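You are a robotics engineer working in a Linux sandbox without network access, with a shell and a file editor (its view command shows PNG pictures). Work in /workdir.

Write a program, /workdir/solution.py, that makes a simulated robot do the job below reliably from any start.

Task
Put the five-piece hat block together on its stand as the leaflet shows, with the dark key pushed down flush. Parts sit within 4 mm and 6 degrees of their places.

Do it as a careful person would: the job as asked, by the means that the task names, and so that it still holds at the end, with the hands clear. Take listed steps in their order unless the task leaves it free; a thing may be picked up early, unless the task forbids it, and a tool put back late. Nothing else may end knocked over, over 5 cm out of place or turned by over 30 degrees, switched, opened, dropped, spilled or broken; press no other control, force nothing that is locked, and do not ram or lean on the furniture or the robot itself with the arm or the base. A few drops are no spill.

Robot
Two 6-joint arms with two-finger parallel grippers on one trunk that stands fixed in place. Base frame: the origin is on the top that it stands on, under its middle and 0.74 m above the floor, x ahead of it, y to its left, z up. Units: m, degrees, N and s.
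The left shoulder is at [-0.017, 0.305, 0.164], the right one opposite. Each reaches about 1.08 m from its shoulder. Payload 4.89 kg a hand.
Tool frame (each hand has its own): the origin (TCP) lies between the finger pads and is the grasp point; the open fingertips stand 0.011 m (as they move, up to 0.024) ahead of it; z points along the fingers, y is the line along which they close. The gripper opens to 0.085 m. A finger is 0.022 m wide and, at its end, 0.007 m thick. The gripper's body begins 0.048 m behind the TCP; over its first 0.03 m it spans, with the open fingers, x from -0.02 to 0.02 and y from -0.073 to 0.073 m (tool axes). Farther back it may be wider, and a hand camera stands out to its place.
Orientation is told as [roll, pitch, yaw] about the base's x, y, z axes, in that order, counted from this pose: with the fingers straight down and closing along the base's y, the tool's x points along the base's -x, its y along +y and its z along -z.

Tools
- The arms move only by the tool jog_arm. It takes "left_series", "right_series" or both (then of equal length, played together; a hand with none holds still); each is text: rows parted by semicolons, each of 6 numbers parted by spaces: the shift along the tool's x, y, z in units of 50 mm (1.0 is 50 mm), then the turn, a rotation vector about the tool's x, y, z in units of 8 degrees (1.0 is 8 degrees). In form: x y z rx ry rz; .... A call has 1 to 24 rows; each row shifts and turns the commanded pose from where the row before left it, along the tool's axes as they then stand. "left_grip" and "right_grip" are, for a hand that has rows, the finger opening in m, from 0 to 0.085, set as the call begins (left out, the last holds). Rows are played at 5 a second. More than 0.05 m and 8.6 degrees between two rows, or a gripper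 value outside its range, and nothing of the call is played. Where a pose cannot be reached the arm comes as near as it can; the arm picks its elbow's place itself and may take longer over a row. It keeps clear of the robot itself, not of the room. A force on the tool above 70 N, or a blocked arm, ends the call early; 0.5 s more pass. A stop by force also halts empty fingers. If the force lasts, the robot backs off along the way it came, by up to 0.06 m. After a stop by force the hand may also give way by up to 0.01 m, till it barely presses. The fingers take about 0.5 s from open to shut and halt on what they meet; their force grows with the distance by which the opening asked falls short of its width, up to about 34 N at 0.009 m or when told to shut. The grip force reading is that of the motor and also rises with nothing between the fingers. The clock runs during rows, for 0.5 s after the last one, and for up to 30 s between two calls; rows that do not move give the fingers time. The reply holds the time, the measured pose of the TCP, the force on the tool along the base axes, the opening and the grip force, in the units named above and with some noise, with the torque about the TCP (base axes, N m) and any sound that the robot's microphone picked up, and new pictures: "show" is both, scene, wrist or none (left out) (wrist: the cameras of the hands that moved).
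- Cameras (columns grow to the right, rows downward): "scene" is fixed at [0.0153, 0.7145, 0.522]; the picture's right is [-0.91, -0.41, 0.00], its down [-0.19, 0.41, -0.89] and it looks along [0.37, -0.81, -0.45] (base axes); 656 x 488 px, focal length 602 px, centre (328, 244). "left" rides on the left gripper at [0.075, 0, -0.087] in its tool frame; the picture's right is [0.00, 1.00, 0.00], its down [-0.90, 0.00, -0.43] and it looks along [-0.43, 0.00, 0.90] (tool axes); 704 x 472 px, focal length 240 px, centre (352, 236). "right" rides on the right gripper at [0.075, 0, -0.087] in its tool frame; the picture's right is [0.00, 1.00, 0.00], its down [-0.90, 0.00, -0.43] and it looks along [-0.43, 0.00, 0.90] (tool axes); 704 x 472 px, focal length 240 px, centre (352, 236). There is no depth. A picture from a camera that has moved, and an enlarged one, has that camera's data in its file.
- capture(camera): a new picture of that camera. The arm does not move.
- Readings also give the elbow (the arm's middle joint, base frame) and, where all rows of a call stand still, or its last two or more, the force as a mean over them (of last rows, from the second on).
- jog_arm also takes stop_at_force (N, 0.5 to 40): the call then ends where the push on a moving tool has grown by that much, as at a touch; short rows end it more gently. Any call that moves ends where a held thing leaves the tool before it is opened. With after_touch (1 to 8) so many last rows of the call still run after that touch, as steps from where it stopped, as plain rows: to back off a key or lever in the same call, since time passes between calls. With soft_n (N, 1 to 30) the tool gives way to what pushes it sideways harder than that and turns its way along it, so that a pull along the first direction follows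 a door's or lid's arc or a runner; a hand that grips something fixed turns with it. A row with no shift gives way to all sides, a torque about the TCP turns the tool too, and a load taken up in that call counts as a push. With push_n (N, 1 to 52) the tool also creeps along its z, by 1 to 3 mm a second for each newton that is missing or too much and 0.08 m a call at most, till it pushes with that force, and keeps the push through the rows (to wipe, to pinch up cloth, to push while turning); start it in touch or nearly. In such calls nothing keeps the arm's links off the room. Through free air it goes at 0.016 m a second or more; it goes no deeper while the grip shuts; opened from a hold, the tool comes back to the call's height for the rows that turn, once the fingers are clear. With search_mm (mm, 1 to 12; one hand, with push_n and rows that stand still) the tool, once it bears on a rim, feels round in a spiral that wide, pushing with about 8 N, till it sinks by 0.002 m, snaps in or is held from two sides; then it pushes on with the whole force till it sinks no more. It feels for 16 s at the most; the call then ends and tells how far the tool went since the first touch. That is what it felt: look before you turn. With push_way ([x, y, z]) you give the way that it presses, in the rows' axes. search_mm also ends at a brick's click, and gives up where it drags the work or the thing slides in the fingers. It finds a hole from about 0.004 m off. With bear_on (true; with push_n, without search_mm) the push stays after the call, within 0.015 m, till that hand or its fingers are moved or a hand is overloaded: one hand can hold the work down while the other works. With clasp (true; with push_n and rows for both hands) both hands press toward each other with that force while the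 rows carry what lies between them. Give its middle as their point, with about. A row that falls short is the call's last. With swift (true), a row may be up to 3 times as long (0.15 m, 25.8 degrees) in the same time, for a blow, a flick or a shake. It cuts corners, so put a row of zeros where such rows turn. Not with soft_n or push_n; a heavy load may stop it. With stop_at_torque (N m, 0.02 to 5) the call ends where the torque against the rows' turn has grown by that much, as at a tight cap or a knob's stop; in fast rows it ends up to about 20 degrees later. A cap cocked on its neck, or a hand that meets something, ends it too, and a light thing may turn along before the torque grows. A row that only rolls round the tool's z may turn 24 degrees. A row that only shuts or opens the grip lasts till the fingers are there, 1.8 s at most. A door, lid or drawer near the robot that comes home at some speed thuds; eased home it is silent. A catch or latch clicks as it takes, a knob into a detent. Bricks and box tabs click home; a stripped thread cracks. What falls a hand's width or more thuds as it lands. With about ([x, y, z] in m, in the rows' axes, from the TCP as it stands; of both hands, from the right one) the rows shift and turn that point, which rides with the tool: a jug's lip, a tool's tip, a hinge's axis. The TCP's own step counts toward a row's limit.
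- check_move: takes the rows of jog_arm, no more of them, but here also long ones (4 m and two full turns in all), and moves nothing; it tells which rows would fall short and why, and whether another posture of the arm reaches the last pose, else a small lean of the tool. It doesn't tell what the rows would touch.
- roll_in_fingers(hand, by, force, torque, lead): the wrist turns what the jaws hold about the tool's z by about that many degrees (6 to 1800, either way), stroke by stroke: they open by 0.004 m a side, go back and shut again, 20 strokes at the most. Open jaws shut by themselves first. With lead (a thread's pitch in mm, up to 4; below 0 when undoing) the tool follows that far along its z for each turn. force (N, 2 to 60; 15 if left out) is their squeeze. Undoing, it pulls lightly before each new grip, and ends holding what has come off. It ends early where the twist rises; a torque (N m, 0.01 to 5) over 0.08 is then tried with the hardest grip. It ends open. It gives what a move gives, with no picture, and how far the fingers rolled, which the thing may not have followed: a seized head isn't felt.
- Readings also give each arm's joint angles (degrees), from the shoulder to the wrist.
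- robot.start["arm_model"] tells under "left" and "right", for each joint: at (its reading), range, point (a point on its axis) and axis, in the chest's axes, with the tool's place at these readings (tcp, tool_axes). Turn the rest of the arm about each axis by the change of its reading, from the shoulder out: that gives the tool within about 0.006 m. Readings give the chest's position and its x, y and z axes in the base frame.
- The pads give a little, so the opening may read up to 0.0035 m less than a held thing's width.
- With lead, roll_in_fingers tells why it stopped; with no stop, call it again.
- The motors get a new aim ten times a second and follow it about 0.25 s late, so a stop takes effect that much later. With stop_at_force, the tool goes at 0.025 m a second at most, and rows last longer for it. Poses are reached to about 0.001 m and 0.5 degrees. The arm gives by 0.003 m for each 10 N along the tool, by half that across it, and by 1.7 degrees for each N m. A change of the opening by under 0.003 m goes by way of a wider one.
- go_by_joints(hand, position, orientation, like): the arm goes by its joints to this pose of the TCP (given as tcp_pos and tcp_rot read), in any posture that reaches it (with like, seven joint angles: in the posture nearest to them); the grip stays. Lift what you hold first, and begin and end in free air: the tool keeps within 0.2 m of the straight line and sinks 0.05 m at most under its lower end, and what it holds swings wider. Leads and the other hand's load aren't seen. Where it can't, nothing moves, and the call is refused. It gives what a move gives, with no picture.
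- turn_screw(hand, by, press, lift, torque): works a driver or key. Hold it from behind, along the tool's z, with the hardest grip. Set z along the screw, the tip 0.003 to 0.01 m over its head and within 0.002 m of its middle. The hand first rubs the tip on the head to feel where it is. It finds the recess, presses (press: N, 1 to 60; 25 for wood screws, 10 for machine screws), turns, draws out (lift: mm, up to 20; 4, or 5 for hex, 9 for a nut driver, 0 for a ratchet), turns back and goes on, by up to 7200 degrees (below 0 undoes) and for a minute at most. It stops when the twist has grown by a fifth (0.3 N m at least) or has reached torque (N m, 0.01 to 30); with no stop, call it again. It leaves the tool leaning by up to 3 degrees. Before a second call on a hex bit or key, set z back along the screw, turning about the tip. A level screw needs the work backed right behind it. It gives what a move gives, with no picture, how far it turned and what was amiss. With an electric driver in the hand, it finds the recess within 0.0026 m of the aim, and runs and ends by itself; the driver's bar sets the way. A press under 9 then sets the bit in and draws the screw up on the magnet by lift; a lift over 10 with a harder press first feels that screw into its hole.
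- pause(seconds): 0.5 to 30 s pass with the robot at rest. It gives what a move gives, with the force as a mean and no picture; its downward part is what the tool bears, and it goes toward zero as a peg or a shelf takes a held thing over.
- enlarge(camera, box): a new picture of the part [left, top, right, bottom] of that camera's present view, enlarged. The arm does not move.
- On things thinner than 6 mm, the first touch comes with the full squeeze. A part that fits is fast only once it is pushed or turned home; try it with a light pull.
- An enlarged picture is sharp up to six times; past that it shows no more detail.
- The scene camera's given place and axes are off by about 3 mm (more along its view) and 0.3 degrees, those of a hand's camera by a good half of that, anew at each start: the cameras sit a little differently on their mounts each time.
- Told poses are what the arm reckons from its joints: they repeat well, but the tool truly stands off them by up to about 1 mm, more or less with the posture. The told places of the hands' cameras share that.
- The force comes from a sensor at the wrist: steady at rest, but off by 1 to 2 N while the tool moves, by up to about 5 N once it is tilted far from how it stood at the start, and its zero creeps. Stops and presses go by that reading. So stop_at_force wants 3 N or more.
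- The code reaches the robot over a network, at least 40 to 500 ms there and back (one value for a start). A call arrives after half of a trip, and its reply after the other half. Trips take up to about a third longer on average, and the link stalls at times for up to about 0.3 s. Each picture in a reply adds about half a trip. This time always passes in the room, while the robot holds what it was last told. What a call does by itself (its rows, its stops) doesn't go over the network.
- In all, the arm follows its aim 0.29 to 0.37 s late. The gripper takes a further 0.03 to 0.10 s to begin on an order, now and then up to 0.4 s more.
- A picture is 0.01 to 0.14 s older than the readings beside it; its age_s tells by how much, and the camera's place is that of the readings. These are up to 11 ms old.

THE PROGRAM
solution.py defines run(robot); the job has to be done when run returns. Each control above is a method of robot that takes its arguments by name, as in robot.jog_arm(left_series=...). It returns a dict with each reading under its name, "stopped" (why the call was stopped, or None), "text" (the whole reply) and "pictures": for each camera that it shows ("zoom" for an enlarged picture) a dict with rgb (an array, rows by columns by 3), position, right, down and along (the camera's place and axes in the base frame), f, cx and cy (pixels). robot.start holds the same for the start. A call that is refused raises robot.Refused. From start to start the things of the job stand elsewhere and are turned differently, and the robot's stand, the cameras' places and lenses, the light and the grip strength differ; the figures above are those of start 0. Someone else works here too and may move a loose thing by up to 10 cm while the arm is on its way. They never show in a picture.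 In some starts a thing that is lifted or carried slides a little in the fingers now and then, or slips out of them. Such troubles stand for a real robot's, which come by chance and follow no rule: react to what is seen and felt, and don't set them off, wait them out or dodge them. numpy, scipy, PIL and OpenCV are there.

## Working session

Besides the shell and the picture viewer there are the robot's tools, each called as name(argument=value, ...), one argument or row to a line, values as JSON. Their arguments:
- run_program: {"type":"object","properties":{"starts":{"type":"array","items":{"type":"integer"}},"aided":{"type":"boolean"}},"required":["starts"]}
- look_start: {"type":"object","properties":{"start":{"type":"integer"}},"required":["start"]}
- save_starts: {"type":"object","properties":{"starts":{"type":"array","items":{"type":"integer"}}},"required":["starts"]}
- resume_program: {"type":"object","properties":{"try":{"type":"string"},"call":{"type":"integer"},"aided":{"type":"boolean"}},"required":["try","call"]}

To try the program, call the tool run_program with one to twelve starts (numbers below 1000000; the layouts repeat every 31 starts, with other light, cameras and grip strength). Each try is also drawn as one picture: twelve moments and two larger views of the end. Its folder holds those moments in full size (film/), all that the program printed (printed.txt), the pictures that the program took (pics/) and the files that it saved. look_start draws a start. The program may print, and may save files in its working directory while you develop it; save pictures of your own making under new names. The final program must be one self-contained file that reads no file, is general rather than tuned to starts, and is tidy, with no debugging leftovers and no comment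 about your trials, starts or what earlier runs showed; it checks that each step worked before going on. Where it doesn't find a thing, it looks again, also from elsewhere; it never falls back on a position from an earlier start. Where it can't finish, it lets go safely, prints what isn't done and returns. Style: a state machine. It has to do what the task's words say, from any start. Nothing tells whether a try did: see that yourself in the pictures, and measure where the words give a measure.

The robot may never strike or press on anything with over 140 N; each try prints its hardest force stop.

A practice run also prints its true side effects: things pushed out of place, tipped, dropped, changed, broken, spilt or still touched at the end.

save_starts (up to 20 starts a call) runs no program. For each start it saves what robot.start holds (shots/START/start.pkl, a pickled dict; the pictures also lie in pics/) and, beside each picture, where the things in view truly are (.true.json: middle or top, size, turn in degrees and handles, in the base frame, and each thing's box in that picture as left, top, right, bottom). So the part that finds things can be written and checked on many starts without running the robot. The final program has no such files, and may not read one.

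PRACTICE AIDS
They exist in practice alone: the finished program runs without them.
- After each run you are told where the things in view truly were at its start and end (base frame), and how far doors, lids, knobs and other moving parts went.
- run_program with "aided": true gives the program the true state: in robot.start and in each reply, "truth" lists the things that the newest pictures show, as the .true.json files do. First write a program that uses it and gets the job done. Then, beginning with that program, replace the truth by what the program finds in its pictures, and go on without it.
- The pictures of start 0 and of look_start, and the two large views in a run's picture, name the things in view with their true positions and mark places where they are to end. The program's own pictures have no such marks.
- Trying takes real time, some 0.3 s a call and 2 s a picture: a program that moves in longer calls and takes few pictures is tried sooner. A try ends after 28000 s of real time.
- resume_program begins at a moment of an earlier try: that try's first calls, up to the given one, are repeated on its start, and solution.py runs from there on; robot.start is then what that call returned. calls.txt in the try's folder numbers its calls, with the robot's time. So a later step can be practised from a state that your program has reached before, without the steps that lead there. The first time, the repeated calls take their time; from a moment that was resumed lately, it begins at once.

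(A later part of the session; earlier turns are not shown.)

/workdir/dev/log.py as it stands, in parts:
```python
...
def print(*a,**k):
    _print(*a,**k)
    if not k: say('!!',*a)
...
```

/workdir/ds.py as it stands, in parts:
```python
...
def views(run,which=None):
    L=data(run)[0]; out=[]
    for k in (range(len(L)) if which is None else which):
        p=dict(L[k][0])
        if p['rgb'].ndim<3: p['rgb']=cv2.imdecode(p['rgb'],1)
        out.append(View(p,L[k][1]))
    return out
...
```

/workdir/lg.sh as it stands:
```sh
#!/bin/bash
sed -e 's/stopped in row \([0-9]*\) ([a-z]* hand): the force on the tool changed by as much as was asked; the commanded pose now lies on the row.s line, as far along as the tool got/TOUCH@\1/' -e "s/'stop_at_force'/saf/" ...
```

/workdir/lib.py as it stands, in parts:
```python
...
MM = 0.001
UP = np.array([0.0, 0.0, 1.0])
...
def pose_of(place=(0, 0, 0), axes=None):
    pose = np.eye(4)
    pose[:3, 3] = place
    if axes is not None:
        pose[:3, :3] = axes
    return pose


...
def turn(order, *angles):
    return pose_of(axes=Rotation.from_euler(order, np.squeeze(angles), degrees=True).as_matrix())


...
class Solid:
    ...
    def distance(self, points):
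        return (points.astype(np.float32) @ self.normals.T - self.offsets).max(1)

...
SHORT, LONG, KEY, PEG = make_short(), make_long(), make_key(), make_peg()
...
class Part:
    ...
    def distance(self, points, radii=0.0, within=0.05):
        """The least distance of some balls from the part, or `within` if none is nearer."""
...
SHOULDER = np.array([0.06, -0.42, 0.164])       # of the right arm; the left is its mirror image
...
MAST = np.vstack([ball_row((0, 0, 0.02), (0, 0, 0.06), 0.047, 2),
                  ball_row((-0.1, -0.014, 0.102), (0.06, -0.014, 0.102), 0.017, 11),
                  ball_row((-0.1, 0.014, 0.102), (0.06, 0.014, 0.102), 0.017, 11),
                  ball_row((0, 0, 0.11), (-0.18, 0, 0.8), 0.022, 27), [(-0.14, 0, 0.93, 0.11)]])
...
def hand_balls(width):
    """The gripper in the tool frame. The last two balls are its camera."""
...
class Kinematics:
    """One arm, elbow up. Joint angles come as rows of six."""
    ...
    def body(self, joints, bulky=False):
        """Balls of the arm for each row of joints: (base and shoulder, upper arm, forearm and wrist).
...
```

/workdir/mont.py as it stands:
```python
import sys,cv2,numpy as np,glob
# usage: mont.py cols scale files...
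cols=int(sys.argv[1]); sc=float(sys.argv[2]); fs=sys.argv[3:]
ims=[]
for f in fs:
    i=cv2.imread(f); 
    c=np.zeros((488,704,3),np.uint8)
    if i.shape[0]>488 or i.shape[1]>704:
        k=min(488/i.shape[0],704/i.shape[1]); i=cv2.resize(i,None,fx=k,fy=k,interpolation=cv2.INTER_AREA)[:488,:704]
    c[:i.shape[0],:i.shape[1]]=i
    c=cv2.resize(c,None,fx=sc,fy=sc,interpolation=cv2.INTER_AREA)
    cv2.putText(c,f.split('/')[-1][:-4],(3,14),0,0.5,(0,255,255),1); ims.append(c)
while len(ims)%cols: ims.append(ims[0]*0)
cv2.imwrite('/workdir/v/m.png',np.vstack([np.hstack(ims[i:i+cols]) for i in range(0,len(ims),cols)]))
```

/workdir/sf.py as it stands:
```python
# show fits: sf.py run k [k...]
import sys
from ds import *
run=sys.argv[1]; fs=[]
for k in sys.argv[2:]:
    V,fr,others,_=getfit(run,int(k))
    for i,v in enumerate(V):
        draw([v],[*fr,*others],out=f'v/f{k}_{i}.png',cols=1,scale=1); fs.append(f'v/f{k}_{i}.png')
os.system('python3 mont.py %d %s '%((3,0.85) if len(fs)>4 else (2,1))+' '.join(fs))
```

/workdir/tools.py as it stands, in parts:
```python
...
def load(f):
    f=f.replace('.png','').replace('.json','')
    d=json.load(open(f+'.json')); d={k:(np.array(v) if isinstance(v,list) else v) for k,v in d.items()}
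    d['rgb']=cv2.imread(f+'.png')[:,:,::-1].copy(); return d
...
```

View /workdir/runs/011_start3/film.png

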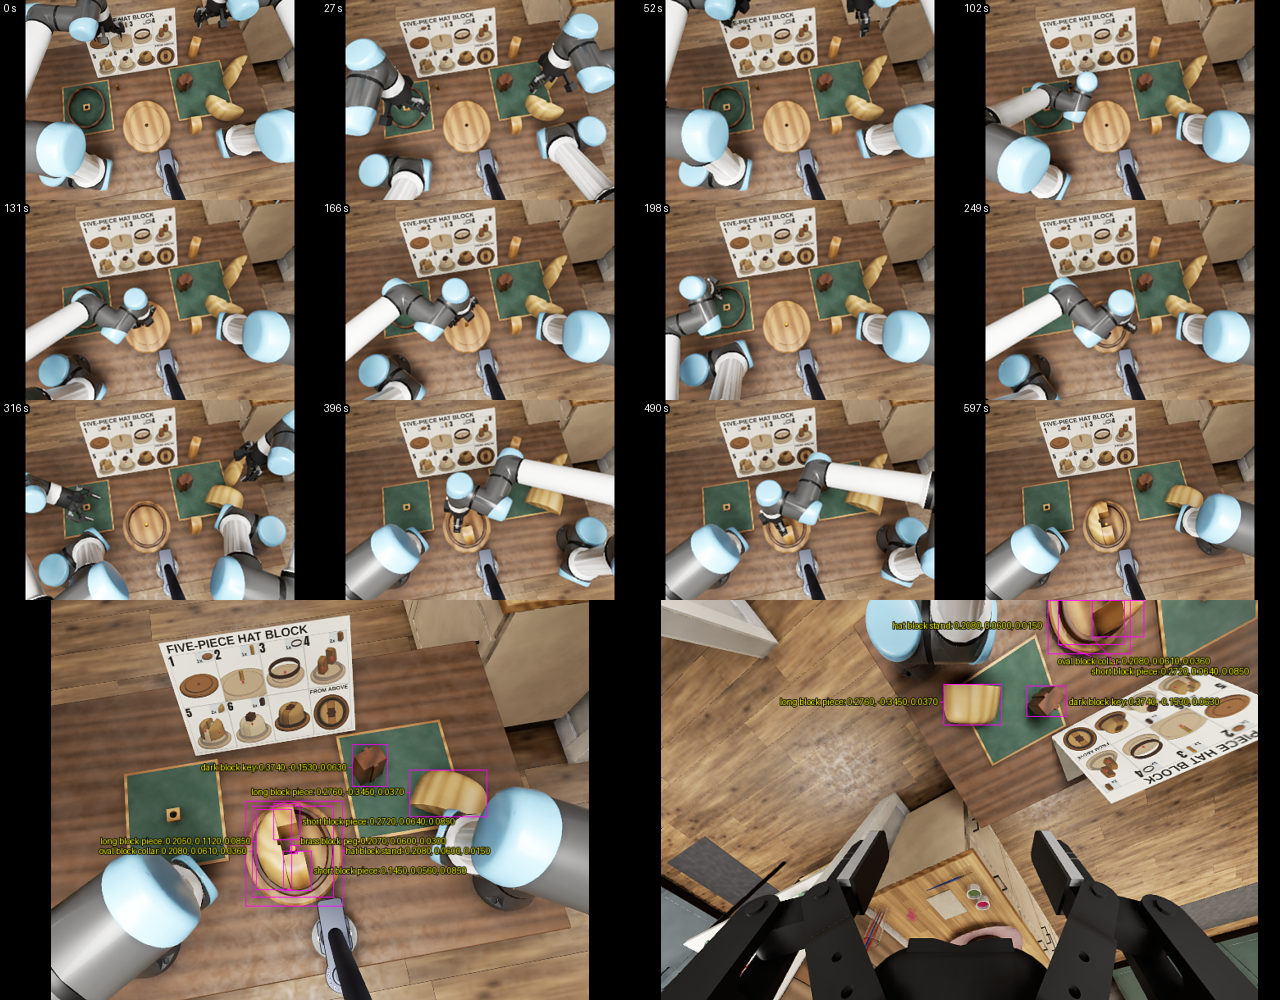

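```bash
cd /workdir; ./lg.sh 011_start3 | cut -c1-230 | awk '/== choose/{n++} n>=6 || NR<25' | head -120
```

```text
== find real 0s cpu 1s
 search leaflet 9 (596.1 60.0 0.0|0.0 -0.0 0.2) [579. 60. 133.] m0.53 1.9s
 search stand 9 (208.6 59.2 -0.0|0.0 0.0 3.7) [209. 59. 15.] m0.47 2.0s
 search long piece 9 (249.4 -329.1 10.1|0.4 0.1 53.1) [ 209. -299. 65.] m0.53 2.8s
 search long piece 9 (374.0 -442.4 2.7|3.9 2.8 -37.8) [ 405. -407. 61.] m0.52 2.8s
 search piece board 9 (349.4 -236.9 -0.0|0.0 0.0 0.1) [ 349. -237. 4.] m0.60 1.7s
 search collar board 9 (349.5 336.5 -0.1|0.0 0.0 0.1) [350. 337. 4.] m0.64 1.7s
 search collar 9 (348.7 337.1 6.5|1.2 0.0 0.0) [349. 337. 18.] m0.46 1.9s
 search short piece 9 (221.7 -162.5 -1.2|0.3 -0.5 177.8) [ 159. -160. 54.] m0.58 2.7s
 search short piece 9 (611.6 -276.4 0.9|0.2 -0.4 150.2) [ 557. -245. 56.] m0.56 2.7s
 search key 9 (373.1 -153.4 4.3|-0.2 0.3 109.4) [ 373. -153. 59.] m0.48 2.1s
 search peg 9 (424.1 176.3 -2.3|0.3 -0.1 -23.3) [424. 176. 22.] m0.46 1.8s
== choose real 102s cpu 29s
 plan left peg 12 ('seat', '(423.9 176.1 55.1|-180.0 0.3 -136.5)', '(208.6 59.2 6.0|0.0 0.0 3.7)', 'cost 0.6', 0.041999999999999996) 0.6s
== prepare real 102s cpu 30s
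 fit#0 [9, 10]
 peg q0.71/0.23 (423.8 176.0 -1.7|-0.1 -0.1 45.5) d [-0.2 -0.3 0.6] [-0.2 0.1 2. ]
 confirm#1 True col0.70/2.9 peg0.58/4.1
 plan left peg 12 ('seat', '(423.7 176.0 55.7|179.9 0.0 90.0)', '(208.6 59.2 6.0|-0.0 0.0 -56.3)', 'cost 0.4', 0.041999999999999996) 0.6s
== take real 141s cpu 31s
 play left 3 {} grip 0.042 -> None tcp [405.3 125.2 61.7] miss [ 0. -0.1 0. ] F [0.8 0.8 0.2] w 0.0424
 fit#2 [12]
 peg q0.66/0.11 (424.7 175.0 -1.8|-0.0 -0.2 0.0) d [ 0.8 -1. -0.1] [-0. -0. 0.1]
 play left 12 {saf: 6} -> None tcp [424.3 175.9 55.7] miss [-0.2 0.9 0.1] F [-0.4 0.1 -0.1] w 0.0424
== choose real 626s cpu 46s
 plan right long piece 2 None 0.0s
 plan left long piece 2 None 0.0s
 plan right long piece 2 None 0.0s
 plan left long piece 2 None 0.0s
 plan right long piece 2 ('seat', '(404.4 -410.4 94.8|176.1 -2.8 142.2)', '(208.7 59.5 30.0|0.0 0.0 4.0)', 'cost 1.6', 0.082) 0.1s
== prepare real 626s cpu 46s
 fit#36 [60, 61]
 long p q0.78/1.21 (380.5 -450.9 3.9|3.5 2.6 -34.6) d [ 4.5 -6.5 0.9] [-0.4 0.1 3.2]
 confirm#37 True lon0.81/6.4 pie0.76/2.8 key0.79/6.0
 plan right long piece 2 ('seat', '(409.2 -416.7 95.7|176.5 -2.6 145.4)', '(208.7 59.5 30.0|0.0 0.0 4.0)', 'cost 1.4', 0.082) 0.1s
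== take real 648s cpu 47s
 play right 3 {} grip 0.082 -> None tcp [ 479.7 -526. 158.9] miss [0. 0. 0.] F [-0.8 0. -0.5] w 0.0823
 fit#38 [63]
 long p q0.77/0.41 (380.9 -449.5 3.8|3.7 2.6 -34.6) d [0.3 1.3 0. ] [ 0.2 -0.1 -0. ]
 play right 12 {saf: 6} -> None tcp [ 409.3 -415.8 94.6] miss [-0.2 -0.3 -1.1] F [-0.6 -0.1 0. ] w 0.0823
 play right 1 {} grip 0.060 -> None tcp [ 409.3 -415.5 95.7] miss [0. 0. 0.] F [-0.8 -0.1 0.1] w 0.0604
 play right 3 {} grip 0.000 -> None tcp [ 409. -415.8 95.8] miss [-0.3 -0.3 0.1] F [-0.8 0.1 0. ] w 0.0552
== carry real 673s cpu 47s
== put real 695s cpu 47s
 fit#39 [64]
 long p q0.69/0.31 (207.3 85.4 77.5|0.6 -0.6 4.5) d [-0.1 0. -1.4] [0.1 0.1 0.1]
 stand q0.80/0.44 (206.1 59.8 -0.0|0.0 0.0 3.5) d [-2.7 0.3 0. ] [-0. -0. -0.6]
 play right 5 {saf: 6} -> None tcp [203.8 117.6 147.1] miss [0.5 0.4 0.1] F [-0.8 -0.5 -3.3] w 0.0548
 fit#40 [65]
 long p q0.62/0.31 (206.9 67.6 56.7|-0.5 -0.4 3.2) d [-0.1 0. -1.1] [-0. 0.1 -0.1]
 stand q0.80/0.49 (206.5 60.0 -0.0|0.0 0.0 3.4) d [0.4 0.2 0. ] [-0. -0. -0.]
 play right 1 {saf: 8} -> None tcp [203.6 116.4 146.9] miss [ 0.2 -0.8 0.2] F [-1.1 -0.5 -3.3] w 0.0548
 play right 3 {saf: 8} -> None tcp [204.4 109.5 142.1] miss [ 0.5 -0.1 0.4] F [-1.1 -0.3 -3.2] w 0.0548
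 play right 15 {saf: 6, 'soft_n': 4} -> TOUCH@14 tcp [203.8 109.7 120.4] miss [-0.4 0.2 7.7] F [-0.6 -0.4 -2.4] w 0.0548
 fit#41 [66]
 long p q0.68/0.28 (205.6 60.8 29.6|0.3 0.4 3.2) d [-0.8 -0. -1.2] [0. 0.1 0. ]
 stand q0.75/0.49 (206.5 59.8 -0.0|0.0 0.0 3.6) d [ 0. -0.1 0. ] [-0. -0. 0.1]
== release real 727s cpu 49s
 play right 3 {} grip 0.067 -> None tcp [203.7 109.7 120.3] miss [ 0. 0. -0.1] F [-0.6 -0.5 0. ] w 0.0676
== check real 731s cpu 49s
 play right 3 {} grip 0.085 -> None tcp [204.7 109.6 190.4] miss [ 0.1 0. -0.1] F [-0.9 -0.4 -0.2] w 0.085
 fit#42 [67, 68]
 stand q0.80/1.63 (207.2 59.6 -0.0|0.0 0.0 3.4) d [ 0.7 -0.2 0. ] [ 0. 0. -0.2]
 peg q0.55/0.13 (206.5 59.1 5.6|-0.2 0.1 -55.8) d [ 0.8 -0. 0.1] [-0. -0. 0.1]
 collar q0.73/1.28 (207.2 60.2 23.8|0.2 0.0 4.0) d [ 0.6 -0.1 0.1] [0.3 0.1 0.4]
 short q0.74/0.59 (207.5 60.0 29.9|-0.1 -0.2 -176.3) d [ 0.9 -0.6 0.1] [0.1 0. 0.5]
 short q0.79/0.55 (207.9 59.2 30.0|0.0 -0.1 3.9) d [0.6 0.2 0.3] [ 0.2 -0.1 0.6]
 long p q0.76/0.73 (206.5 60.2 29.8|0.1 0.1 3.3) d [ 0.5 -0.5 -0.3] [-0.1 -0.3 0.1]
 confirm#43 True sta0.75/6.0 lon0.65/4.7 pie0.75/3.5 col0.56/6.0 sho0.72/5.2 sho0.71/6.2 key0.65/2.4 peg0.45/3.2
== choose real 752s cpu 49s
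 plan right long piece 1 None 0.0s
 plan left long piece 1 None 0.0s
 plan right long piece 1 None 0.0s
 plan left long piece 1 None 0.0s
 plan right long piece 1 None 0.0s
 plan left long piece 1 None 0.0s
 plan right long piece 1 None 0.0s
 plan left long piece 1 None 0.0s
 plan right long piece 30 None 0.0s
 plan left long piece 30 None 0.0s
 plan right long piece 30 None 0.0s
 plan left long piece 30 None 0.0s
 plan right long piece 24 None 0.0s
 plan left long piece 24 None 0.0s
 plan right long piece 24 None 0.0s
 plan left long piece 24 None 0.0s
 plan right long piece 2 None 0.0s
 plan left long piece 2 None 0.0s
 plan right long piece 2 None 0.0s
 plan left long piece 2 None 0.0s
 plan right long piece 30 None 0.0s
 plan left long piece 30 None 0.0s
 plan right long piece 30 None 0.0s
 plan left long piece 30 None 0.0s
 plan right long piece 22 None 0.0s
 plan left long piece 22 None 0.0s
 plan right long piece 22 None 0.0s
 plan left long piece 22 None 0.0s
!! There is no way to take the long piece.
== finish real 753s cpu 50s
!! Not done, still to be put in place: long piece, key.
```

```bash
cd /workdir && ./lg.sh 011_start3 | cut -c1-250 | grep -n -B14 -A26 'blocked' | head -70; grep -n -i -m5 blocked runs/011_start3/calls.txt | cut -c1-300; ls runs/011_start3
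```

```text
94- collar q0.70/0.49 (210.0 62.2 23.2|0.4 0.0 3.4) d [0.1 0. 0.6] [-0.1 -0.1 0.1]
95- stand q0.83/0.38 (210.0 61.8 -0.1|0.0 0.0 3.6) d [ 0.4 0.1 -0. ] [0. 0. 0.3]
96-== release real 332s cpu 36s
97- play left 3 {} grip 0.025 -> None tcp [214.8 -25.2 56.2] miss [ 0. 0. -0.1] F [-0.3 0. 0.2] w 0.0244
98-== check real 335s cpu 36s
99- play left 3 {} grip 0.085 -> None tcp [213.7 -25. 126.4] miss [ 0. -0.1 0. ] F [ 0.6 0.1 -0.4] w 0.085
100- fit#17 [29, 30]
101- stand q0.76/2.44 (209.1 61.1 -0.1|0.0 0.0 3.2) d [-1. -0.7 0. ] [ 0. -0. -0.4]
102- peg q0.56/0.16 (208.5 60.5 5.4|-0.3 0.1 -55.9) d [-0.7 -0.8 -0.3] [ 0.1 -0. 0.1]
103- collar q0.69/2.31 (209.2 61.6 23.5|0.2 0.1 3.9) d [-0.7 -0.5 -0.4] [-0.3 0.1 0.5]
104- confirm#18 True sta0.70/8.9 pie0.76/4.6 col0.52/4.1 col0.49/9.4 sho0.80/5.7 key0.63/5.5 peg0.48/3.2
105-== choose real 350s cpu 37s
106- plan right short piece 2 ('seat', '(164.5 -159.8 93.5|-179.7 -0.5 177.8)', '(209.1 61.1 29.9|-0.0 -0.0 -176.8)', 'cost 1.0', 0.069) 0.1s
107-== prepare real 350s cpu 37s
108: play right 29 {} -> stopped in row 5 (right hand): the arm was blocked; the commanded pose is now the measured one tcp [ 300.9 -333.2 893.3] miss [ 28.9 -175.2 791.2] F [-0.9 0. 3.8] w 0.085
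109:!! Setback: the right arm was stopped on its way: stopped in row 5 (right hand): the arm was blocked; the commanded pose is now the measured one
110-== recover real 360s cpu 37s
111- play right 3 {} grip 0.085 -> None tcp [ 301.3 -332.9 893.4] miss [0. 0. 0.] F [-0.8 0.3 3.8] w 0.085
112-== review real 362s cpu 37s
113-!! The long piece is not where it was.
114- confirm#19 False lea0.70/4.8 sta0.56/25.8 lon0.06/23.9 lon0.54/8.4 pie0.70/24.8 col0.69/6.8 col0.48/29.2 sho0.64/25.1 sho0.74/22.2 key0.57/38.0 peg0.52/12.1
115-== find real 381s cpu 39s
116- search long piece 4 (230.4 -317.9 -12.1|89.5 -0.3 58.3) [ 277. -347. 39.] m0.51 0.9s
117-== choose real 404s cpu 40s
118- plan right short piece 2 ('seat', '(164.5 -159.8 93.5|-179.7 -0.5 177.8)', '(209.1 61.1 29.9|-0.0 -0.0 -176.8)', 'cost 1.0', 0.069) 0.1s
119-== prepare real 405s cpu 40s
120- fit#20 [40, 41]
121- short q0.85/0.61 (221.4 -161.7 1.4|0.1 -0.0 178.3) d [-0.8 0.1 2.1] [ 0.2 -0.5 0.5]
122- confirm#21 True sta0.67/3.7 lon0.66/6.1 lon0.46/3.4 pie0.57/3.7 col0.71/3.0 sho0.76/5.6 key0.64/11.2 peg0.51/3.0
123- plan right short piece 2 ('seat', '(163.4 -159.8 95.6|-179.9 -0.0 178.3)', '(209.1 61.1 29.9|-0.0 -0.0 -176.8)', 'cost 0.8', 0.069) 0.1s
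124-== take real 423s cpu 41s
125- play right 3 {} grip 0.069 -> None tcp [ 177.4 -104.4 138.5] miss [0. 0.1 0. ] F [-0.9 -0.2 1.8] w 0.0691
126- fit#22 [43]
127- short q0.85/0.23 (220.9 -162.0 1.6|0.0 0.1 178.4) d [-0.6 -0.4 0.1] [ 0.1 -0.1 0. ]
128- play right 12 {saf: 6} -> None tcp [ 162.6 -159.8 95.5] miss [-0.1 0.5 -0.3] F [-1. -0.2 -0.1] w 0.0691
129- play right 1 {} grip 0.047 -> None tcp [ 162.5 -159.7 96.4] miss [0.1 0. 0. ] F [-0.8 -0.6 0.4] w 0.0473
130- play right 3 {} grip 0.000 -> None tcp [ 162.4 -159.8 96.4] miss [-0.1 -0.1 0. ] F [-0.7 -0.7 0.4] w 0.0432
131-== carry real 439s cpu 41s
132-== put real 445s cpu 41s
133- fit#23 [44]
134- short q0.72/0.19 (214.8 61.8 78.2|-0.3 -0.1 -176.9) d [-1.1 0. -1.3] [0. 0. 0.]
135- stand q0.72/0.80 (206.2 59.6 -0.0|0.0 0.0 3.6) d [-2.9 -1.4 0. ] [-0. 0. 0.4]
calls.txt
film
film.png
log.txt
pics
printed.txt
solution.py
views.pkl
```

```bash
cd /workdir && grep -n -E "^ *(1[5-9][0-9]) " runs/011_start3/calls.txt | cut -c1-150 | sed -n 1,60p; ls runs/011_start3/film
```

```text
150:150 250.0 s jog_arm
151:151 251.0 s jog_arm
152:152 251.1 s enlarge
153:153 252.7 s jog_arm
154:154 255.0 s jog_arm
155:155 256.4 s jog_arm
156:156 257.4 s jog_arm
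157:157 257.5 s enlarge
158:158 257.7 s capture
159:159 263.6 s jog_arm
160:160 264.8 s jog_arm
161:161 266.8 s jog_arm
162:162 270.6 s jog_arm
163:163 272.1 s jog_arm
164:164 273.4 s jog_arm
165:165 274.8 s jog_arm
166:166 280.5 s jog_arm
167:167 281.5 s jog_arm
168:168 281.6 s capture
169:169 286.0 s jog_arm
170:170 287.0 s jog_arm
171:171 287.1 s capture
172:172 289.5 s jog_arm
173:173 290.4 s jog_arm
174:174 290.5 s capture
175:175 294.2 s jog_arm
176:176 295.1 s jog_arm
177:177 295.2 s capture
178:178 299.6 s jog_arm
179:179 300.5 s jog_arm
180:180 300.6 s capture
181:181 305.4 s jog_arm
182:182 306.4 s jog_arm
183:183 306.5 s capture
184:184 312.4 s jog_arm
185:185 315.1 s jog_arm
186:186 316.1 s jog_arm
187:187 316.2 s capture
188:188 319.4 s jog_arm
189:189 320.3 s jog_arm
190:190 320.4 s capture
191:191 325.8 s jog_arm
192:192 330.3 s jog_arm
193:193 332.2 s jog_arm
194:194 333.2 s jog_arm
195:195 333.3 s enlarge
196:196 335.3 s jog_arm
197:197 338.9 s jog_arm
198:198 340.5 s jog_arm
199:199 341.4 s jog_arm
00_0s.png
01_27s.png
02_52s.png
03_102s.png
04_131s.png
05_166s.png
06_198s.png
07_249s.png
08_316s.png
09_396s.png
10_490s.png
11_597s.png
```

```bash
cd /workdir && cat > t5.py <<'E'
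from lib import *
import pickle
np.set_printoptions(precision=1,suppress=True,linewidth=150)
LOG,F=pickle.load(open('runs/011_start3/views.pkl','rb'))
L=Part(LONG,pose_of(np.array([249.4,-329.1,8])*MM)@turn('xyz',0,0,53))
n=len(MAST)
for k in range(26,36):
    b=LOG[k][1]; 
    # right arm's balls are last
    per=sum(p.shape[1] for p in Kinematics('right').body(np.zeros(6)))+len(hand_balls(.085))
    tail=b[-per:] if abs(b[-per][0]-.06)<1e-6 and abs(b[-per][1]+.42)<1e-6 else b[-per+2:]
    sh=tail[12,:3]; el=tail[23,:3]; side=(sh-SHOULDER)/.138; q0=np.degrees(np.arctan2(-side[0],side[1])); out=np.array([side[1],-side[0],0]); q1=np.degrees(np.arctan2((el-sh)@out,(el-sh)[2]))
    print(k,np.array(LOG[k][0]['position'])*1000,'q0 %.1f q1 %.1f'%(q0,q1),'d to ball centre %.1f'%(L.distance(sh[None],within=.2)*1000), 'axis %.1f'%(L.distance(np.linspace(sh,el,50),within=.2)*1000))
E
python3 t5.py; sed -n 160,166p runs/011_start3/calls.txt | cut -c1-200
```

```text
26 [138.4 -28.9 195.5] q0 -19.1 q1 -15.3 d to ball centre 97.5 axis 97.5
27 [138.1 -30.2 160.4] q0 -19.1 q1 -15.3 d to ball centre 97.5 axis 97.5
28 [139.1 -29.8 143.4] q0 -19.1 q1 -15.3 d to ball centre 97.5 axis 97.5
29 [118.   58.8 266.9] q0 -19.1 q1 -15.3 d to ball centre 97.5 axis 97.5
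30 [308.1 -54.4 277.9] q0 -19.1 q1 -15.3 d to ball centre 97.5 axis 97.5
31 [308.1 -54.4 278. ] q0 -19.1 q1 -15.3 d to ball centre 97.5 axis 97.5
32 [ 425.5 -350.9  341.8] q0 -31.9 q1 -11.3 d to ball centre 72.8 axis 72.8
33 [274.1 272.8 316.8] q0 -31.9 q1 -11.3 d to ball centre 72.8 axis 72.8
34 [ 297.4 -296.4  416.2] q0 -31.9 q1 -33.1 d to ball centre 72.8 axis 72.8
35 [ 600.2 -465.   345.1] q0 -31.8 q1 20.6 d to ball centre 72.9 axis 72.9
160 264.8 s jog_arm
161 266.8 s jog_arm
162 270.6 s jog_arm
163 272.1 s jog_arm
164 273.4 s jog_arm
165 274.8 s jog_arm
166 280.5 s jog_arm
```

```bash
cd /workdir && cat >> t5.py <<'E'
b=LOG[33][1]; tail=b[-per:]
sh=tail[12,:3]; side=(sh-SHOULDER)/.138; out=np.array([side[1],-side[0],0])
print((tail[[23,36,41,45,49],:3]-SHOULDER)@np.array([out,side,UP]).T*1000)
E
python3 t5.py | tail -6; ./lg.sh 011_start27 | cut -c1-210 | sed -n 13,100p
```

```text
35 [ 600.2 -465.   345.1] q0 -31.8 q1 20.6 d to ball centre 72.9 axis 72.9
[[-83.3 138.  416.8]
 [290.    0.  296.9]
 [290.  134.  296.9]
 [377.4 134.  248.4]
 [349.8 165.4 198.7]]
== choose real 111s cpu 29s
 plan left peg 12 ('seat', '(350.2 336.9 60.7|-180.0 -1.0 172.2)', '(320.5 60.5 6.0|0.0 0.0 97.2)', 'cost 1.2', 0.041999999999999996) 0.6s
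== prepare real 112s cpu 29s
 fit#0 [9, 10]
 peg q0.71/0.16 (350.0 334.9 8.2|0.2 -0.0 172.2) d [ 0.4 -1.9 4.8] [-0.3 -0.9 0. ]
 confirm#1 True col0.66/3.5 col0.56/9.7 peg0.59/3.7
 plan left peg 12 ('seat', '(350.1 335.1 65.5|-180.0 -0.2 -101.9)', '(320.5 60.5 6.0|0.0 -0.0 -172.8)', 'cost 1.0', 0.041999999999999996) 0.6s
== take real 163s cpu 30s
 play left 3 {} grip 0.042 -> None tcp [361.8 347. 84.8] miss [ 0. -0.1 0. ] F [0.6 0.5 0.3] w 0.0425
 fit#2 [12]
 peg q0.60/0.08 (351.4 333.9 8.2|-0.0 -0.2 -101.8) d [ 1.3 -1. 0. ] [-0. 0. 0.1]
 play left 12 {saf: 6} -> None tcp [351.7 334.9 65.4] miss [ 0.3 0.8 -0.1] F [-0.3 0.1 0.2] w 0.0425
 play left 1 {} grip 0.020 -> None tcp [351.6 334.9 65.5] miss [0.1 0. 0. ] F [ 0.1 0. -0.6] w 0.0205
 play left 3 {} grip 0.000 -> None tcp [351.5 334.9 65.4] miss [-0.1 0. -0.1] F [-0.6 -0.2 0.1] w 0.0155
== carry real 187s cpu 31s
== put real 195s cpu 31s
 SLID [-10.4 -0.3 9.5] [-0.6 5.4 0. ] 0.2s
 fit#3 [13]
 peg q0.57/0.08 (324.9 60.7 56.0|-0.6 -5.5 -172.7) d [-1. -0.1 -0.5] [0.2 0.1 0. ]
 stand q0.83/1.25 (318.1 58.9 0.0|-0.0 0.0 7.5) d [-2.4 -1.6 0. ] [ 0. -0. 0.3]
 play left 4 {saf: 6} -> None tcp [308.4 58.7 104.3] miss [-0.1 0.4 -0.1] F [ 0.5 -0.4 -0.7] w 0.0155
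 fit#4 [14]
 peg q0.54/0.07 (317.8 59.2 38.2|-0.2 -0.3 -172.8) d [-0.2 -0.1 -1.1] [-0. 0.3 -0. ]
 stand q0.78/1.08 (318.3 59.2 0.0|-0.0 0.0 7.5) d [0.2 0.3 0. ] [ 0. -0. 0.1]
 play left 1 {saf: 8} -> None tcp [308.5 58.6 103.9] miss [-0.3 -0.3 -0.1] F [ 0.6 -0.9 -0.9] w 0.0155
 play left 2 {saf: 8} -> None tcp [308.9 59.4 98.7] miss [ 0.1 0.5 -0.3] F [ 0.4 -1. -0.9] w 0.0155
 play left 18 {saf: 6, 'soft_n': 4} -> TOUCH@9 tcp [308.4 58. 87.6] miss [-0.5 -0.5 23.6] F [ 0.3 -0.7 0. ] w 0.0155
 fit#5 [15]
 peg q0.47/0.05 (316.5 58.3 21.8|0.1 -1.4 -172.3) d [-0.7 -0.1 -1. ] [-0.4 1.7 -0. ]
 stand q0.77/0.97 (318.1 59.3 0.0|-0.0 0.0 7.7) d [-0.2 0.1 0. ] [-0. -0. 0.1]
 fit#6 [16]
 peg q0.55/0.07 (317.9 58.5 37.5|0.4 0.0 -172.3) d [-1.7 -0.3 -0.4] [-0. -0.3 0. ]
 stand q0.79/1.07 (318.4 59.1 0.0|-0.0 0.0 7.6) d [ 0.3 -0.2 0. ] [ 0. -0. -0.1]
 play left 1 {saf: 6} -> None tcp [309.4 58.2 104. ] miss [ 0.6 -0.2 0.3] F [ 0.7 -0.4 -1.5] w 0.0155
 fit#7 [17]
 peg q0.53/0.07 (318.7 59.0 38.1|-0.2 0.0 -172.3) d [-0.9 -0.1 -0.5] [ 0.2 -0.5 0. ]
 stand q0.79/1.09 (318.2 59.0 0.0|-0.0 0.0 7.4) d [-0.2 -0.1 0. ] [ 0. -0. -0.1]
 play left 1 {saf: 8} -> None tcp [308.3 58.3 103.8] miss [-0.6 -0.2 -0.1] F [ 0.8 -1.1 -1.7] w 0.0155
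 play left 2 {saf: 8} -> None tcp [309.5 58.2 99.5] miss [ 0.6 -0.3 0.6] F [ 0.2 -0.3 -0.8] w 0.0155
 play left 18 {saf: 6, 'soft_n': 4} -> TOUCH@8 tcp [309.3 58.1 87.5] miss [-0.1 0. 23.6] F [ 0.3 -0.9 0.2] w 0.0155
 fit#8 [18]
 peg q0.45/0.06 (318.1 58.8 21.5|-0.2 -0.8 -172.8) d [-0.6 -0.1 -1. ] [-0.2 1.1 -0. ]
 stand q0.76/0.97 (318.1 59.3 0.0|-0.0 0.0 7.7) d [-0.1 0.2 0. ] [-0. -0. 0.2]
 fit#9 [19]
 peg q0.55/0.08 (318.7 58.6 37.8|0.2 0.0 -172.8) d [-0.1 -0. -1.1] [-0.1 0.4 -0. ]
 stand q0.79/1.09 (318.2 58.9 0.0|-0.0 0.0 7.4) d [ 0.1 -0.4 0. ] [ 0. -0. -0.2]
 play left 1 {saf: 6} -> None tcp [309.4 58.2 103.5] miss [ 0.4 0.1 -0.3] F [ 1. -0.7 -1.8] w 0.0155
 fit#10 [20]
 peg q0.55/0.08 (318.8 58.7 37.7|0.3 0.1 -172.8) d [ 0. -0. -1.3] [-0.1 0.5 -0. ]
 stand q0.79/1.08 (318.2 59.0 0.0|-0.0 0.0 7.5) d [-0. 0.1 0. ] [ 0. -0. 0.1]
 play left 1 {saf: 8} -> None tcp [309.3 57.9 104.4] miss [ 0.3 -0.2 0.6] F [ 0.4 -0.8 -1.6] w 0.0155
 play left 2 {saf: 8} -> None tcp [308.4 57.8 98.9] miss [-0.6 -0.3 0.1] F [ 0.3 -0.4 -0.8] w 0.0155
 play left 18 {saf: 6, 'soft_n': 4} -> TOUCH@9 tcp [308.8 57.9 87.6] miss [-0.6 0.2 23.8] F [ 0.3 -0.5 0.5] w 0.0155
 fit#11 [21]
 peg q0.48/0.05 (315.9 58.9 22.4|-0.7 -1.8 -172.4) d [-1. -0.2 -0.6] [-0.1 1.6 0. ]
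 stand q0.77/0.96 (318.2 59.1 0.1|-0.0 0.0 7.7) d [-0. 0.2 0. ] [ 0. -0. 0.1]
 SLID [-1.9 0.3 -1.5] [0.4 3.8 0. ] 0.3s
 fit#12 [22]
 peg q0.53/0.08 (312.0 58.2 38.7|-0.3 -4.9 -172.5) d [-1.2 -0.1 0.1] [ 0. -0.7 0. ]
 stand q0.78/1.07 (318.2 58.9 0.1|-0.0 -0.0 7.5) d [ 0. -0.2 0. ] [ 0. -0. -0.2]
 play left 2 {saf: 6} -> None tcp [309.6 58.1 102. ] miss [0.5 0. 0.7] F [ 0.6 -0.8 -1.8] w 0.0155
 SLID [1. 0. 0.7] [ 0. -5.8 -0. ] 0.3s
 fit#13 [23]
 peg q0.51/0.08 (324.1 59.5 38.1|0.2 5.7 -172.4) d [ 0.1 -0. -1.1] [-0.1 0.1 -0. ]
 stand q0.77/1.03 (318.2 59.0 0.1|-0.0 -0.0 7.5) d [0. 0.1 0. ] [ 0. -0. 0.1]
 play left 2 {saf: 8} -> None tcp [310.5 58. 102.9] miss [ 0.4 -0.3 -0.2] F [ 0.6 -0.4 -1.3] w 0.0155
 play left 2 {saf: 8} -> None tcp [310.4 57.9 98.3] miss [ 0.3 -0.4 0.2] F [ 0.8 -0.3 -1. ] w 0.0155
 play left 18 {saf: 6, 'soft_n': 4} -> TOUCH@8 tcp [310.7 58.7 87.8] miss [ 0.3 0.7 24.7] F [ 0.5 -0.2 0.5] w 0.0155
 SLID [-2.9 -0.1 -0.8] [-0.1 5.5 0. ] 0.2s
 fit#14 [24]
 peg q0.46/0.05 (315.8 58.9 23.0|-0.2 -3.5 -172.8) d [-0.5 -0.1 -0.3] [ 0.5 -1.8 0. ]
 stand q0.77/0.97 (318.3 59.1 0.1|-0.0 -0.0 7.6) d [0. 0.1 0. ] [ 0. -0. 0.]
 SLID [-1.5 0.2 2.7] [ 0.3 -2.2 -0. ] 0.3s
 fit#15 [25]
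 peg q0.53/0.08 (319.4 59.1 35.9|0.1 -0.8 -172.8) d [-0.7 -0.1 1. ] [ 0.1 -0.5 0. ]
 stand q0.79/1.07 (318.3 58.9 0.1|-0.0 -0.0 7.5) d [ 0.1 -0.2 0. ] [ 0. -0. -0.]
!! Setback: the peg would not go in
== recover real 327s cpu 35s
== carry real 329s cpu 35s
== put real 335s cpu 36s
 fit#16 [26]
 peg q0.49/0.08 (352.2 333.5 59.8|0.2 0.4 -102.1) d [ 0.2 0.1 -0. ] [-0.2 -0.1 -0. ]
 play left 6 {saf: 6} -> None tcp [349.3 325.6 88.7] miss [ 0.3 -0.1 0.2] F [ 0.3 0.2 -0.5] w 0.0155
 SLID [ 7.8 -0.2 -6.2] [-0.1 -4.9 0. ] 0.3s
 fit#17 [27]
 peg q0.59/0.07 (351.5 330.5 31.7|0.2 5.0 -101.6) d [-0. -0.6 0.9] [ 0.2 -0. -0. ]
 play left 3 {saf: 8} -> None tcp [350.1 334.1 81.6] miss [-0.3 0. 0.2] F [ 0.4 -0.4 -1.2] w 0.0155
 play left 2 {saf: 8} -> None tcp [350.3 333.8 75.9] miss [-0.1 -0.3 0.5] F [ 0.2 0. -0.3] w 0.0155
```

```bash
cd /workdir && ./lg.sh 011_start27 | cut -c1-170 | sed -n '101,$p' | grep -E '^==|!!|SLID|TOUCH|plan.*cost|confirm.*False' | awk '{ if ($1=="==") printf "%s(%s) ", $2,$4; else printf "\n%s\n",$0 }' | grep -v '^$' | head -90; python3 sf.py 011_start27 3 15
```

```text
 play left 10 {saf: 6, 'soft_n': 4} -> TOUCH@8 tcp [350.8 334.1 65.3] miss [0. 0. 7.9] F [0.2 0.2 0.9] w 0.0155
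release(358s) choose(362s) 
 plan left peg 12 ('seat', '(352.0 333.3 65.5|-180.0 -2.5 -105.7)', '(318.3 58.9 6.1|0.0 0.0 157.5)', 'cost 1.4', 0.041999999999999996) 0.6s
prepare(362s) 
 plan left peg 12 ('seat', '(352.4 333.2 66.9|179.4 0.0 -31.7)', '(318.3 58.9 6.1|0.0 0.0 157.5)', 'cost 1.1', 0.041999999999999996) 0.6s
take(381s) carry(397s) put(405s) 
 SLID [-2.9 -0.5 1.8] [-0.6 0.3 -0. ] 0.2s
 SLID [-2.5 -0.2 0.1] [-0.2 1.3 0. ] 0.2s
 play left 18 {saf: 6, 'soft_n': 4} -> TOUCH@7 tcp [316.9 55.5 86.4] miss [ 0.1 0.4 27.5] F [ 0.4 -0.2 -1.4] w 0.0155
 SLID [ 0.8 0. -0.2] [ 0.2 -4. 0. ] 0.2s
 SLID [ 1.2 -0.2 -2.9] [-0.2 0.8 0. ] 0.2s
 play left 18 {saf: 6, 'soft_n': 4} -> TOUCH@18 tcp [318.3 55.5 64.6] miss [0.9 0.8 5.5] F [0.3 0.5 0.6] w 0.0155
 SLID [-5.3 0.1 4.6] [ 0.1 -2.1 0. ] 0.2s
 SLID [ 2.7 -0.1 -6.6] [-0.1 2.4 0. ] 0.2s
 play left 18 {saf: 6, 'soft_n': 4} -> TOUCH@18 tcp [317.6 54.8 64.5] miss [0.7 1.4 4.7] F [-0.3 0.4 1.1] w 0.0155
 SLID [-5.7 -0. 4.4] [-0. -1.3 -0. ] 0.2s
 SLID [ 3.5 -0.1 -6.6] [-0.1 1.6 0. ] 0.2s
 SLID [ 1.2 -0.2 -2.7] [-0.3 -0.7 0. ] 0.2s
 play left 18 {saf: 6, 'soft_n': 4} -> TOUCH@17 tcp [317.7 54.7 64.5] miss [0.3 0.4 6.2] F [0.5 0.2 0.6] w 0.0155
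release(529s) check(534s) choose(555s) 
 plan left collar 1 ('seat', '(350.9 248.5 41.4|179.2 -0.3 -179.7)', '(321.2 57.0 24.1|0.0 -0.0 7.4)', 'cost 0.8', 0.038) 0.1s
prepare(555s) 
 plan left collar 1 ('seat', '(352.9 247.7 43.7|179.7 0.1 -179.9)', '(321.2 57.0 24.1|0.0 -0.0 7.4)', 'cost 0.7', 0.038) 0.1s
take(577s) carry(609s) put(616s) 
 play left 9 {saf: 6, 'soft_n': 4} -> TOUCH@8 tcp [328.7 -28.1 59.6] miss [-0.1 -0.2 7. ] F [-0.3 0.4 1.1] w 0.013
release(653s) check(659s) choose(684s) 
 plan right short piece 2 ('seat', '(366.8 -244.2 102.4|-180.0 -0.3 -126.3)', '(320.0 60.3 30.2|0.0 -0.0 7.6)', 'cost 1.1', 0.069) 0.1s
prepare(684s) 
 plan right short piece 2 ('seat', '(363.8 -242.7 102.0|-179.9 0.1 53.8)', '(320.0 60.3 30.2|-0.0 0.0 -172.4)', 'cost 1.0', 0.069) 0.1s
take(719s) carry(745s) put(767s) 
 play right 6 {saf: 6, 'soft_n': 4} -> TOUCH@4 tcp [260.5 50.5 124.1] miss [-0.1 0.1 7.7] F [-0.2 0.3 0.2] w 0.0432
release(807s) check(812s) choose(842s) 
 plan right short piece 1 ('seat', '(573.8 -354.9 94.3|180.0 0.0 171.3)', '(317.6 57.5 30.2|0.0 0.0 7.3)', 'cost 0.7', 0.069) 0.1s
 plan right short piece 30 ('spot', '(598.2 -269.1 30.9|180.0 30.0 139.6)', '(516.5 -346.1 0.0|0.0 0.0 -8.7)', 'cost 10.1', 0.085) 0.3s
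 plan right short piece 30 ('spot', '(137.5 -104.2 32.9|179.1 0.3 -34.7)', '(604.5 -356.5 21.5|-90.0 0.0 49.6)', 'cost 4.2', 0.085) 3.0s
prepare(847s) 
 plan right short piece 1 ('spot', '(134.6 -107.0 30.9|179.3 0.1 145.7)', '(604.5 -356.5 21.5|-90.0 0.0 49.6)', 'cost 4.2', 0.085) 0.1s
take(887s) carry(912s) put(928s) 
 SLID [-2.9 -0.3 3.6] [-0.4 -2. 0.6] 0.3s
 play right 9 {saf: 6, 'soft_n': 4} -> TOUCH@9 tcp [ 601.7 -270.2 34.1] miss [ 0. -0.1 6.2] F [ 0. -0.2 0.9] w 0.0601
release(956s) choose(960s) 
 plan right short piece 1 ('seat', '(552.6 -273.9 94.3|-180.0 0.0 -170.6)', '(317.6 57.5 30.2|0.0 0.0 7.3)', 'cost 0.7', 0.069) 0.1s
 plan right short piece 30 ('spot', '(598.6 -269.5 30.9|-179.7 29.7 139.7)', '(495.3 -283.4 0.0|0.0 0.0 9.4)', 'cost 10.0', 0.085) 0.3s
prepare(961s) 
 plan right short piece 1 ('spot', '(598.0 -269.5 30.3|179.3 29.7 139.1)', '(495.3 -283.4 0.0|0.0 0.0 9.4)', 'cost 10.0', 0.085) 0.1s
take(991s) carry(1017s) put(1035s) 
 play right 9 {saf: 6, 'soft_n': 4} -> TOUCH@7 tcp [ 560.3 -283.5 63. ] miss [-0.2 -0.4 8.5] F [-1.1 -1.2 1.5] w 0.0605
release(1065s) choose(1070s) 
 plan right short piece 1 ('seat', '(552.6 -273.5 94.0|-180.0 -0.3 -170.9)', '(317.6 57.5 30.2|0.0 0.0 7.3)', 'cost 0.7', 0.069) 0.1s
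prepare(1070s) 
 plan right short piece 1 ('seat', '(551.7 -274.5 92.9|179.8 -0.1 -170.9)', '(317.6 57.5 30.2|0.0 0.0 7.3)', 'cost 0.7', 0.069) 0.1s
take(1092s) carry(1118s) put(1131s) 
 SLID [ 0.4 -0.2 2.1] [ 0.1 0. -0. ] 0.3s
 play right 6 {saf: 6, 'soft_n': 4} -> TOUCH@5 tcp [373.1 65.2 123. ] miss [0.1 0.1 7.3] F [-0.4 -0.3 1.3] w 0.0432
release(1161s) check(1164s) choose(1186s) 
 plan right long piece 2 ('seat', '(379.6 -141.3 97.3|179.6 -0.1 179.9)', '(319.0 56.1 30.1|0.0 0.0 7.6)', 'cost 0.6', 0.082) 0.1s
prepare(1186s) 
 plan right long piece 2 ('seat', '(381.9 -143.3 96.2|-179.9 -0.0 179.9)', '(319.0 56.1 30.1|0.0 0.0 7.6)', 'cost 0.5', 0.082) 0.1s
take(1202s) carry(1220s) put(1231s) 
 SLID [0.3 1.9 5. ] [ 3.7 0.4 -0. ] 0.4s
 play right 15 {saf: 6, 'soft_n': 4} -> TOUCH@14 tcp [312.2 106.2 121.6] miss [0.2 0.2 7.4] F [-0.1 -0.1 -1.2] w 0.0544
release(1268s) check(1274s) choose(1297s) 
 plan right long piece 1 ('seat', '(392.9 -400.7 94.6|-179.9 4.0 -91.3)', '(318.7 56.5 30.1|-0.0 -0.0 -173.0)', 'cost 2.2', 0.082) 0.1s
prepare(1297s) 
 plan right long piece 1 ('seat', '(392.1 -403.5 94.9|179.8 4.4 -91.3)', '(318.7 56.5 30.1|-0.0 -0.0 -173.0)', 'cost 2.2', 0.082) 0.1s
take(1322s) carry(1350s) put(1367s) 
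 play right 15 {saf: 6, 'soft_n': 4} -> TOUCH@15 tcp [322.8 8.4 117.9] miss [ 0. -0.1 7.5] F [ 0.3 0.1 -1.6] w 0.0551
release(1406s) check(1412s) choose(1442s) 
 plan right key 1 ('seat', '(319.2 -170.4 102.4|180.0 0.0 -93.9)', '(318.7 57.4 30.0|0.0 0.0 6.9)', 'cost 0.5', 0.085) 0.1s
 plan left key 30 ('spot', '(247.9 -205.8 49.0|180.0 40.0 -179.9)', '(319.2 -170.4 8.0|0.0 0.0 176.1)', 'cost 9.1', 0.08) 0.5s
 plan left key 30 ('spot', '(147.1 -288.1 46.8|-178.0 -0.0 175.5)', '(339.9 -205.5 39.5|179.9 90.0 0.0)', 'cost 4.1', 0.08) 1.3s
prepare(1445s) 
 plan left key 1 ('spot', '(147.4 -289.3 44.6|179.8 -0.0 175.3)', '(339.9 -205.5 39.5|179.9 90.0 0.0)', 'cost 3.9', 0.08) 0.1s
take(1501s) carry(1537s) put(1543s) 
 play left 10 {saf: 6, 'soft_n': 4} -> TOUCH@8 tcp [ 282.7 -205.5 54.6] miss [0.1 0.1 9.5] F [ 0. 0.1 -1.8] w 0.054
release(1581s) choose(1587s) 
 plan right key 1 ('seat', '(159.0 -122.5 94.4|-180.0 0.0 -92.1)', '(318.7 57.4 30.0|0.0 0.0 6.9)', 'cost 0.6', 0.085) 0.1s
 plan left key 30 ('spot', '(247.7 -205.4 48.8|179.9 40.1 180.0)', '(159.0 -122.5 0.0|0.0 0.0 -2.1)', 'cost 9.0', 0.08) 0.2s
prepare(1588s) 
 plan left key 1 ('spot', '(248.2 -205.5 50.1|179.9 40.0 180.0)', '(159.0 -122.5 0.0|0.0 0.0 -2.1)', 'cost 8.9', 0.08) 0.1s
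take(1626s) carry(1656s) put(1680s) 
 SLID [-0.5 -0. 2.5] [ 0.3 -0.5 -0.1] 0.7s
 SLID [-0.9 -0.2 2. ] [-0.1 -0. 0. ] 0.5s
 play left 9 {saf: 6, 'soft_n': 4} -> TOUCH@6 tcp [ 169.4 -124. 93.5] miss [ 0.2 -0.3 10.3] F [-0.8 2.2 2. ] w 0.054
 SLID [-0.9 -0.1 2.5] [-0. -0. -0.] 0.8s
release(1721s) choose(1728s) 
 plan right key 1 ('seat', '(158.8 -123.2 94.4|179.6 -0.2 -92.2)', '(318.7 57.4 30.0|0.0 0.0 6.9)', 'cost 0.6', 0.085) 0.1s
prepare(1728s) 
 plan right key 1 ('seat', '(159.3 -124.9 92.1|-180.0 -0.1 -92.6)', '(318.7 57.4 30.0|0.0 0.0 6.9)', 'cost 0.4', 0.085) 0.1s
take(1772s) carry(1802s) put(1816s) 
```

View /workdir/v/m.png

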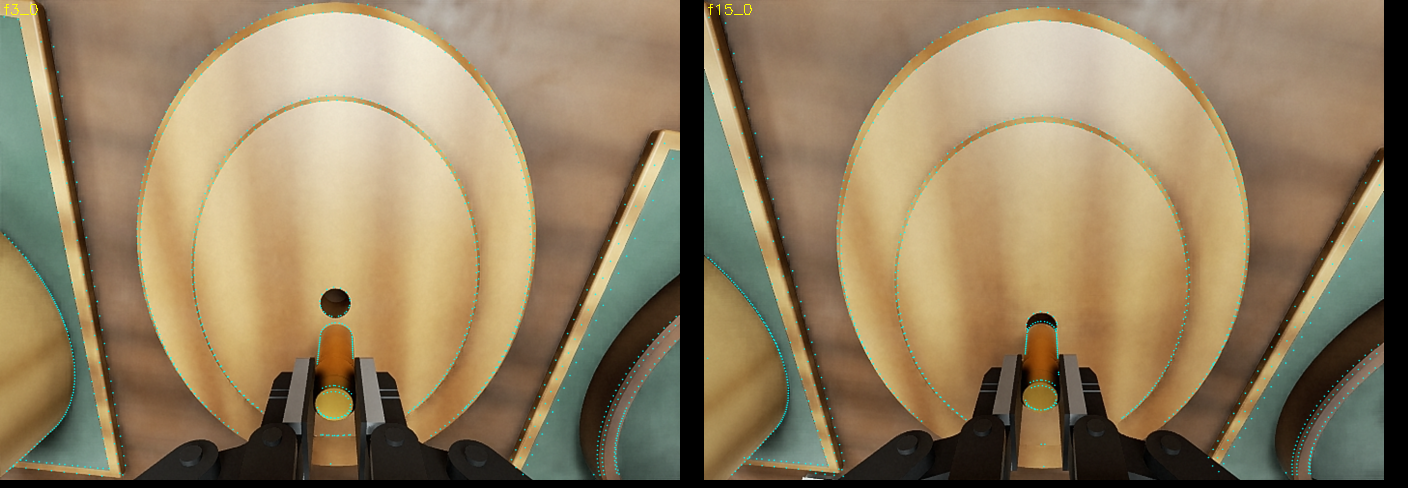

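```bash
cd /workdir && cp solution.py /tmp/sol_keep.py && cat > solution.py <<'E'
def run(robot):
    s=robot.start
    for h in ('left','right'): print(h,s[h+'_joint angles'],s[h+'_tcp_pos'],s[h+'_tcp_rot'])
    r=robot.check_move(right_series="0 0 0.2 0 0 0; 0 0 8 0 0 0; 0 0 20 0 0 0")
    print({k:v for k,v in r.items() if k not in s}); print(r['text'][:900])
E
```

```text
(no output)
```

resume_program(
  try="011_start3",
  call=161,
)

```text
start 3: the program ran to its end; ended at 267 s after 1 calls; force stops 0; side effects: none; picture: runs/012_start3/film.png
truly, at the start (base frame, m): hat block stand middle [0.208, 0.06, 0.015], turned 94.0 degrees; oval block collar middle [0.35, 0.335, 0.02], turned -90.0 degrees; brass block peg middle [0.425, 0.175, 0.024], turned 53.0 degrees; long block piece middle [0.405, -0.406, 0.061], turned 52.0 degrees; short block piece middle [0.559, -0.245, 0.055], turned 61.0 degrees; long block piece middle [0.208, -0.299, 0.063], turned 143.0 degrees; short block piece middle [0.16, -0.16, 0.055], turned 88.0 degrees; dark block key middle [0.374, -0.153, 0.063], turned 19.0 degrees; hat block leaflet middle [0.6, 0.06, 0.133], turned -90.0 degrees; block piece board middle [0.35, -0.235, 0.004], turned -90.0 degrees; collar board middle [0.35, 0.335, 0.01], turned -90.0 degrees
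truly, at the end (base frame, m): hat block stand middle [0.208, 0.06, 0.015], turned 94.0 degrees; oval block collar middle [0.208, 0.06, 0.036], turned -86.0 degrees; brass block peg middle [0.207, 0.06, 0.03], turned -3.0 degrees; long block piece middle [0.405, -0.406, 0.061], turned 52.0 degrees; short block piece middle [0.559, -0.245, 0.055], turned 61.0 degrees; long block piece middle [0.208, -0.299, 0.063], turned 143.0 degrees; short block piece middle [0.16, -0.16, 0.055], turned 88.0 degrees; dark block key middle [0.374, -0.153, 0.063], turned 19.0 degrees
left [-29.9, -15.0, 0.0, 50.1, 35.1, 90.1, 0.4] [0.3132, 0.4116, 0.6531] [0.1, 0.0, 30.3]
right [-19.0, -15.4, 0.0, 50.4, 35.0, 89.9, -0.3] [0.3048, -0.3623, 0.653] [0.1, 0.0, -18.8]
{'right hand would fall short': "row 3 (row 3: the arm would meet the robot's body; short by 0.781 m and 0.0 degrees; no clear posture reaches the last pose from here)"}
right hand would fall short: row 3 (row 3: the arm would meet the robot's body; short by 0.781 m and 0.0 degrees; no clear posture reaches the last pose from here)
```

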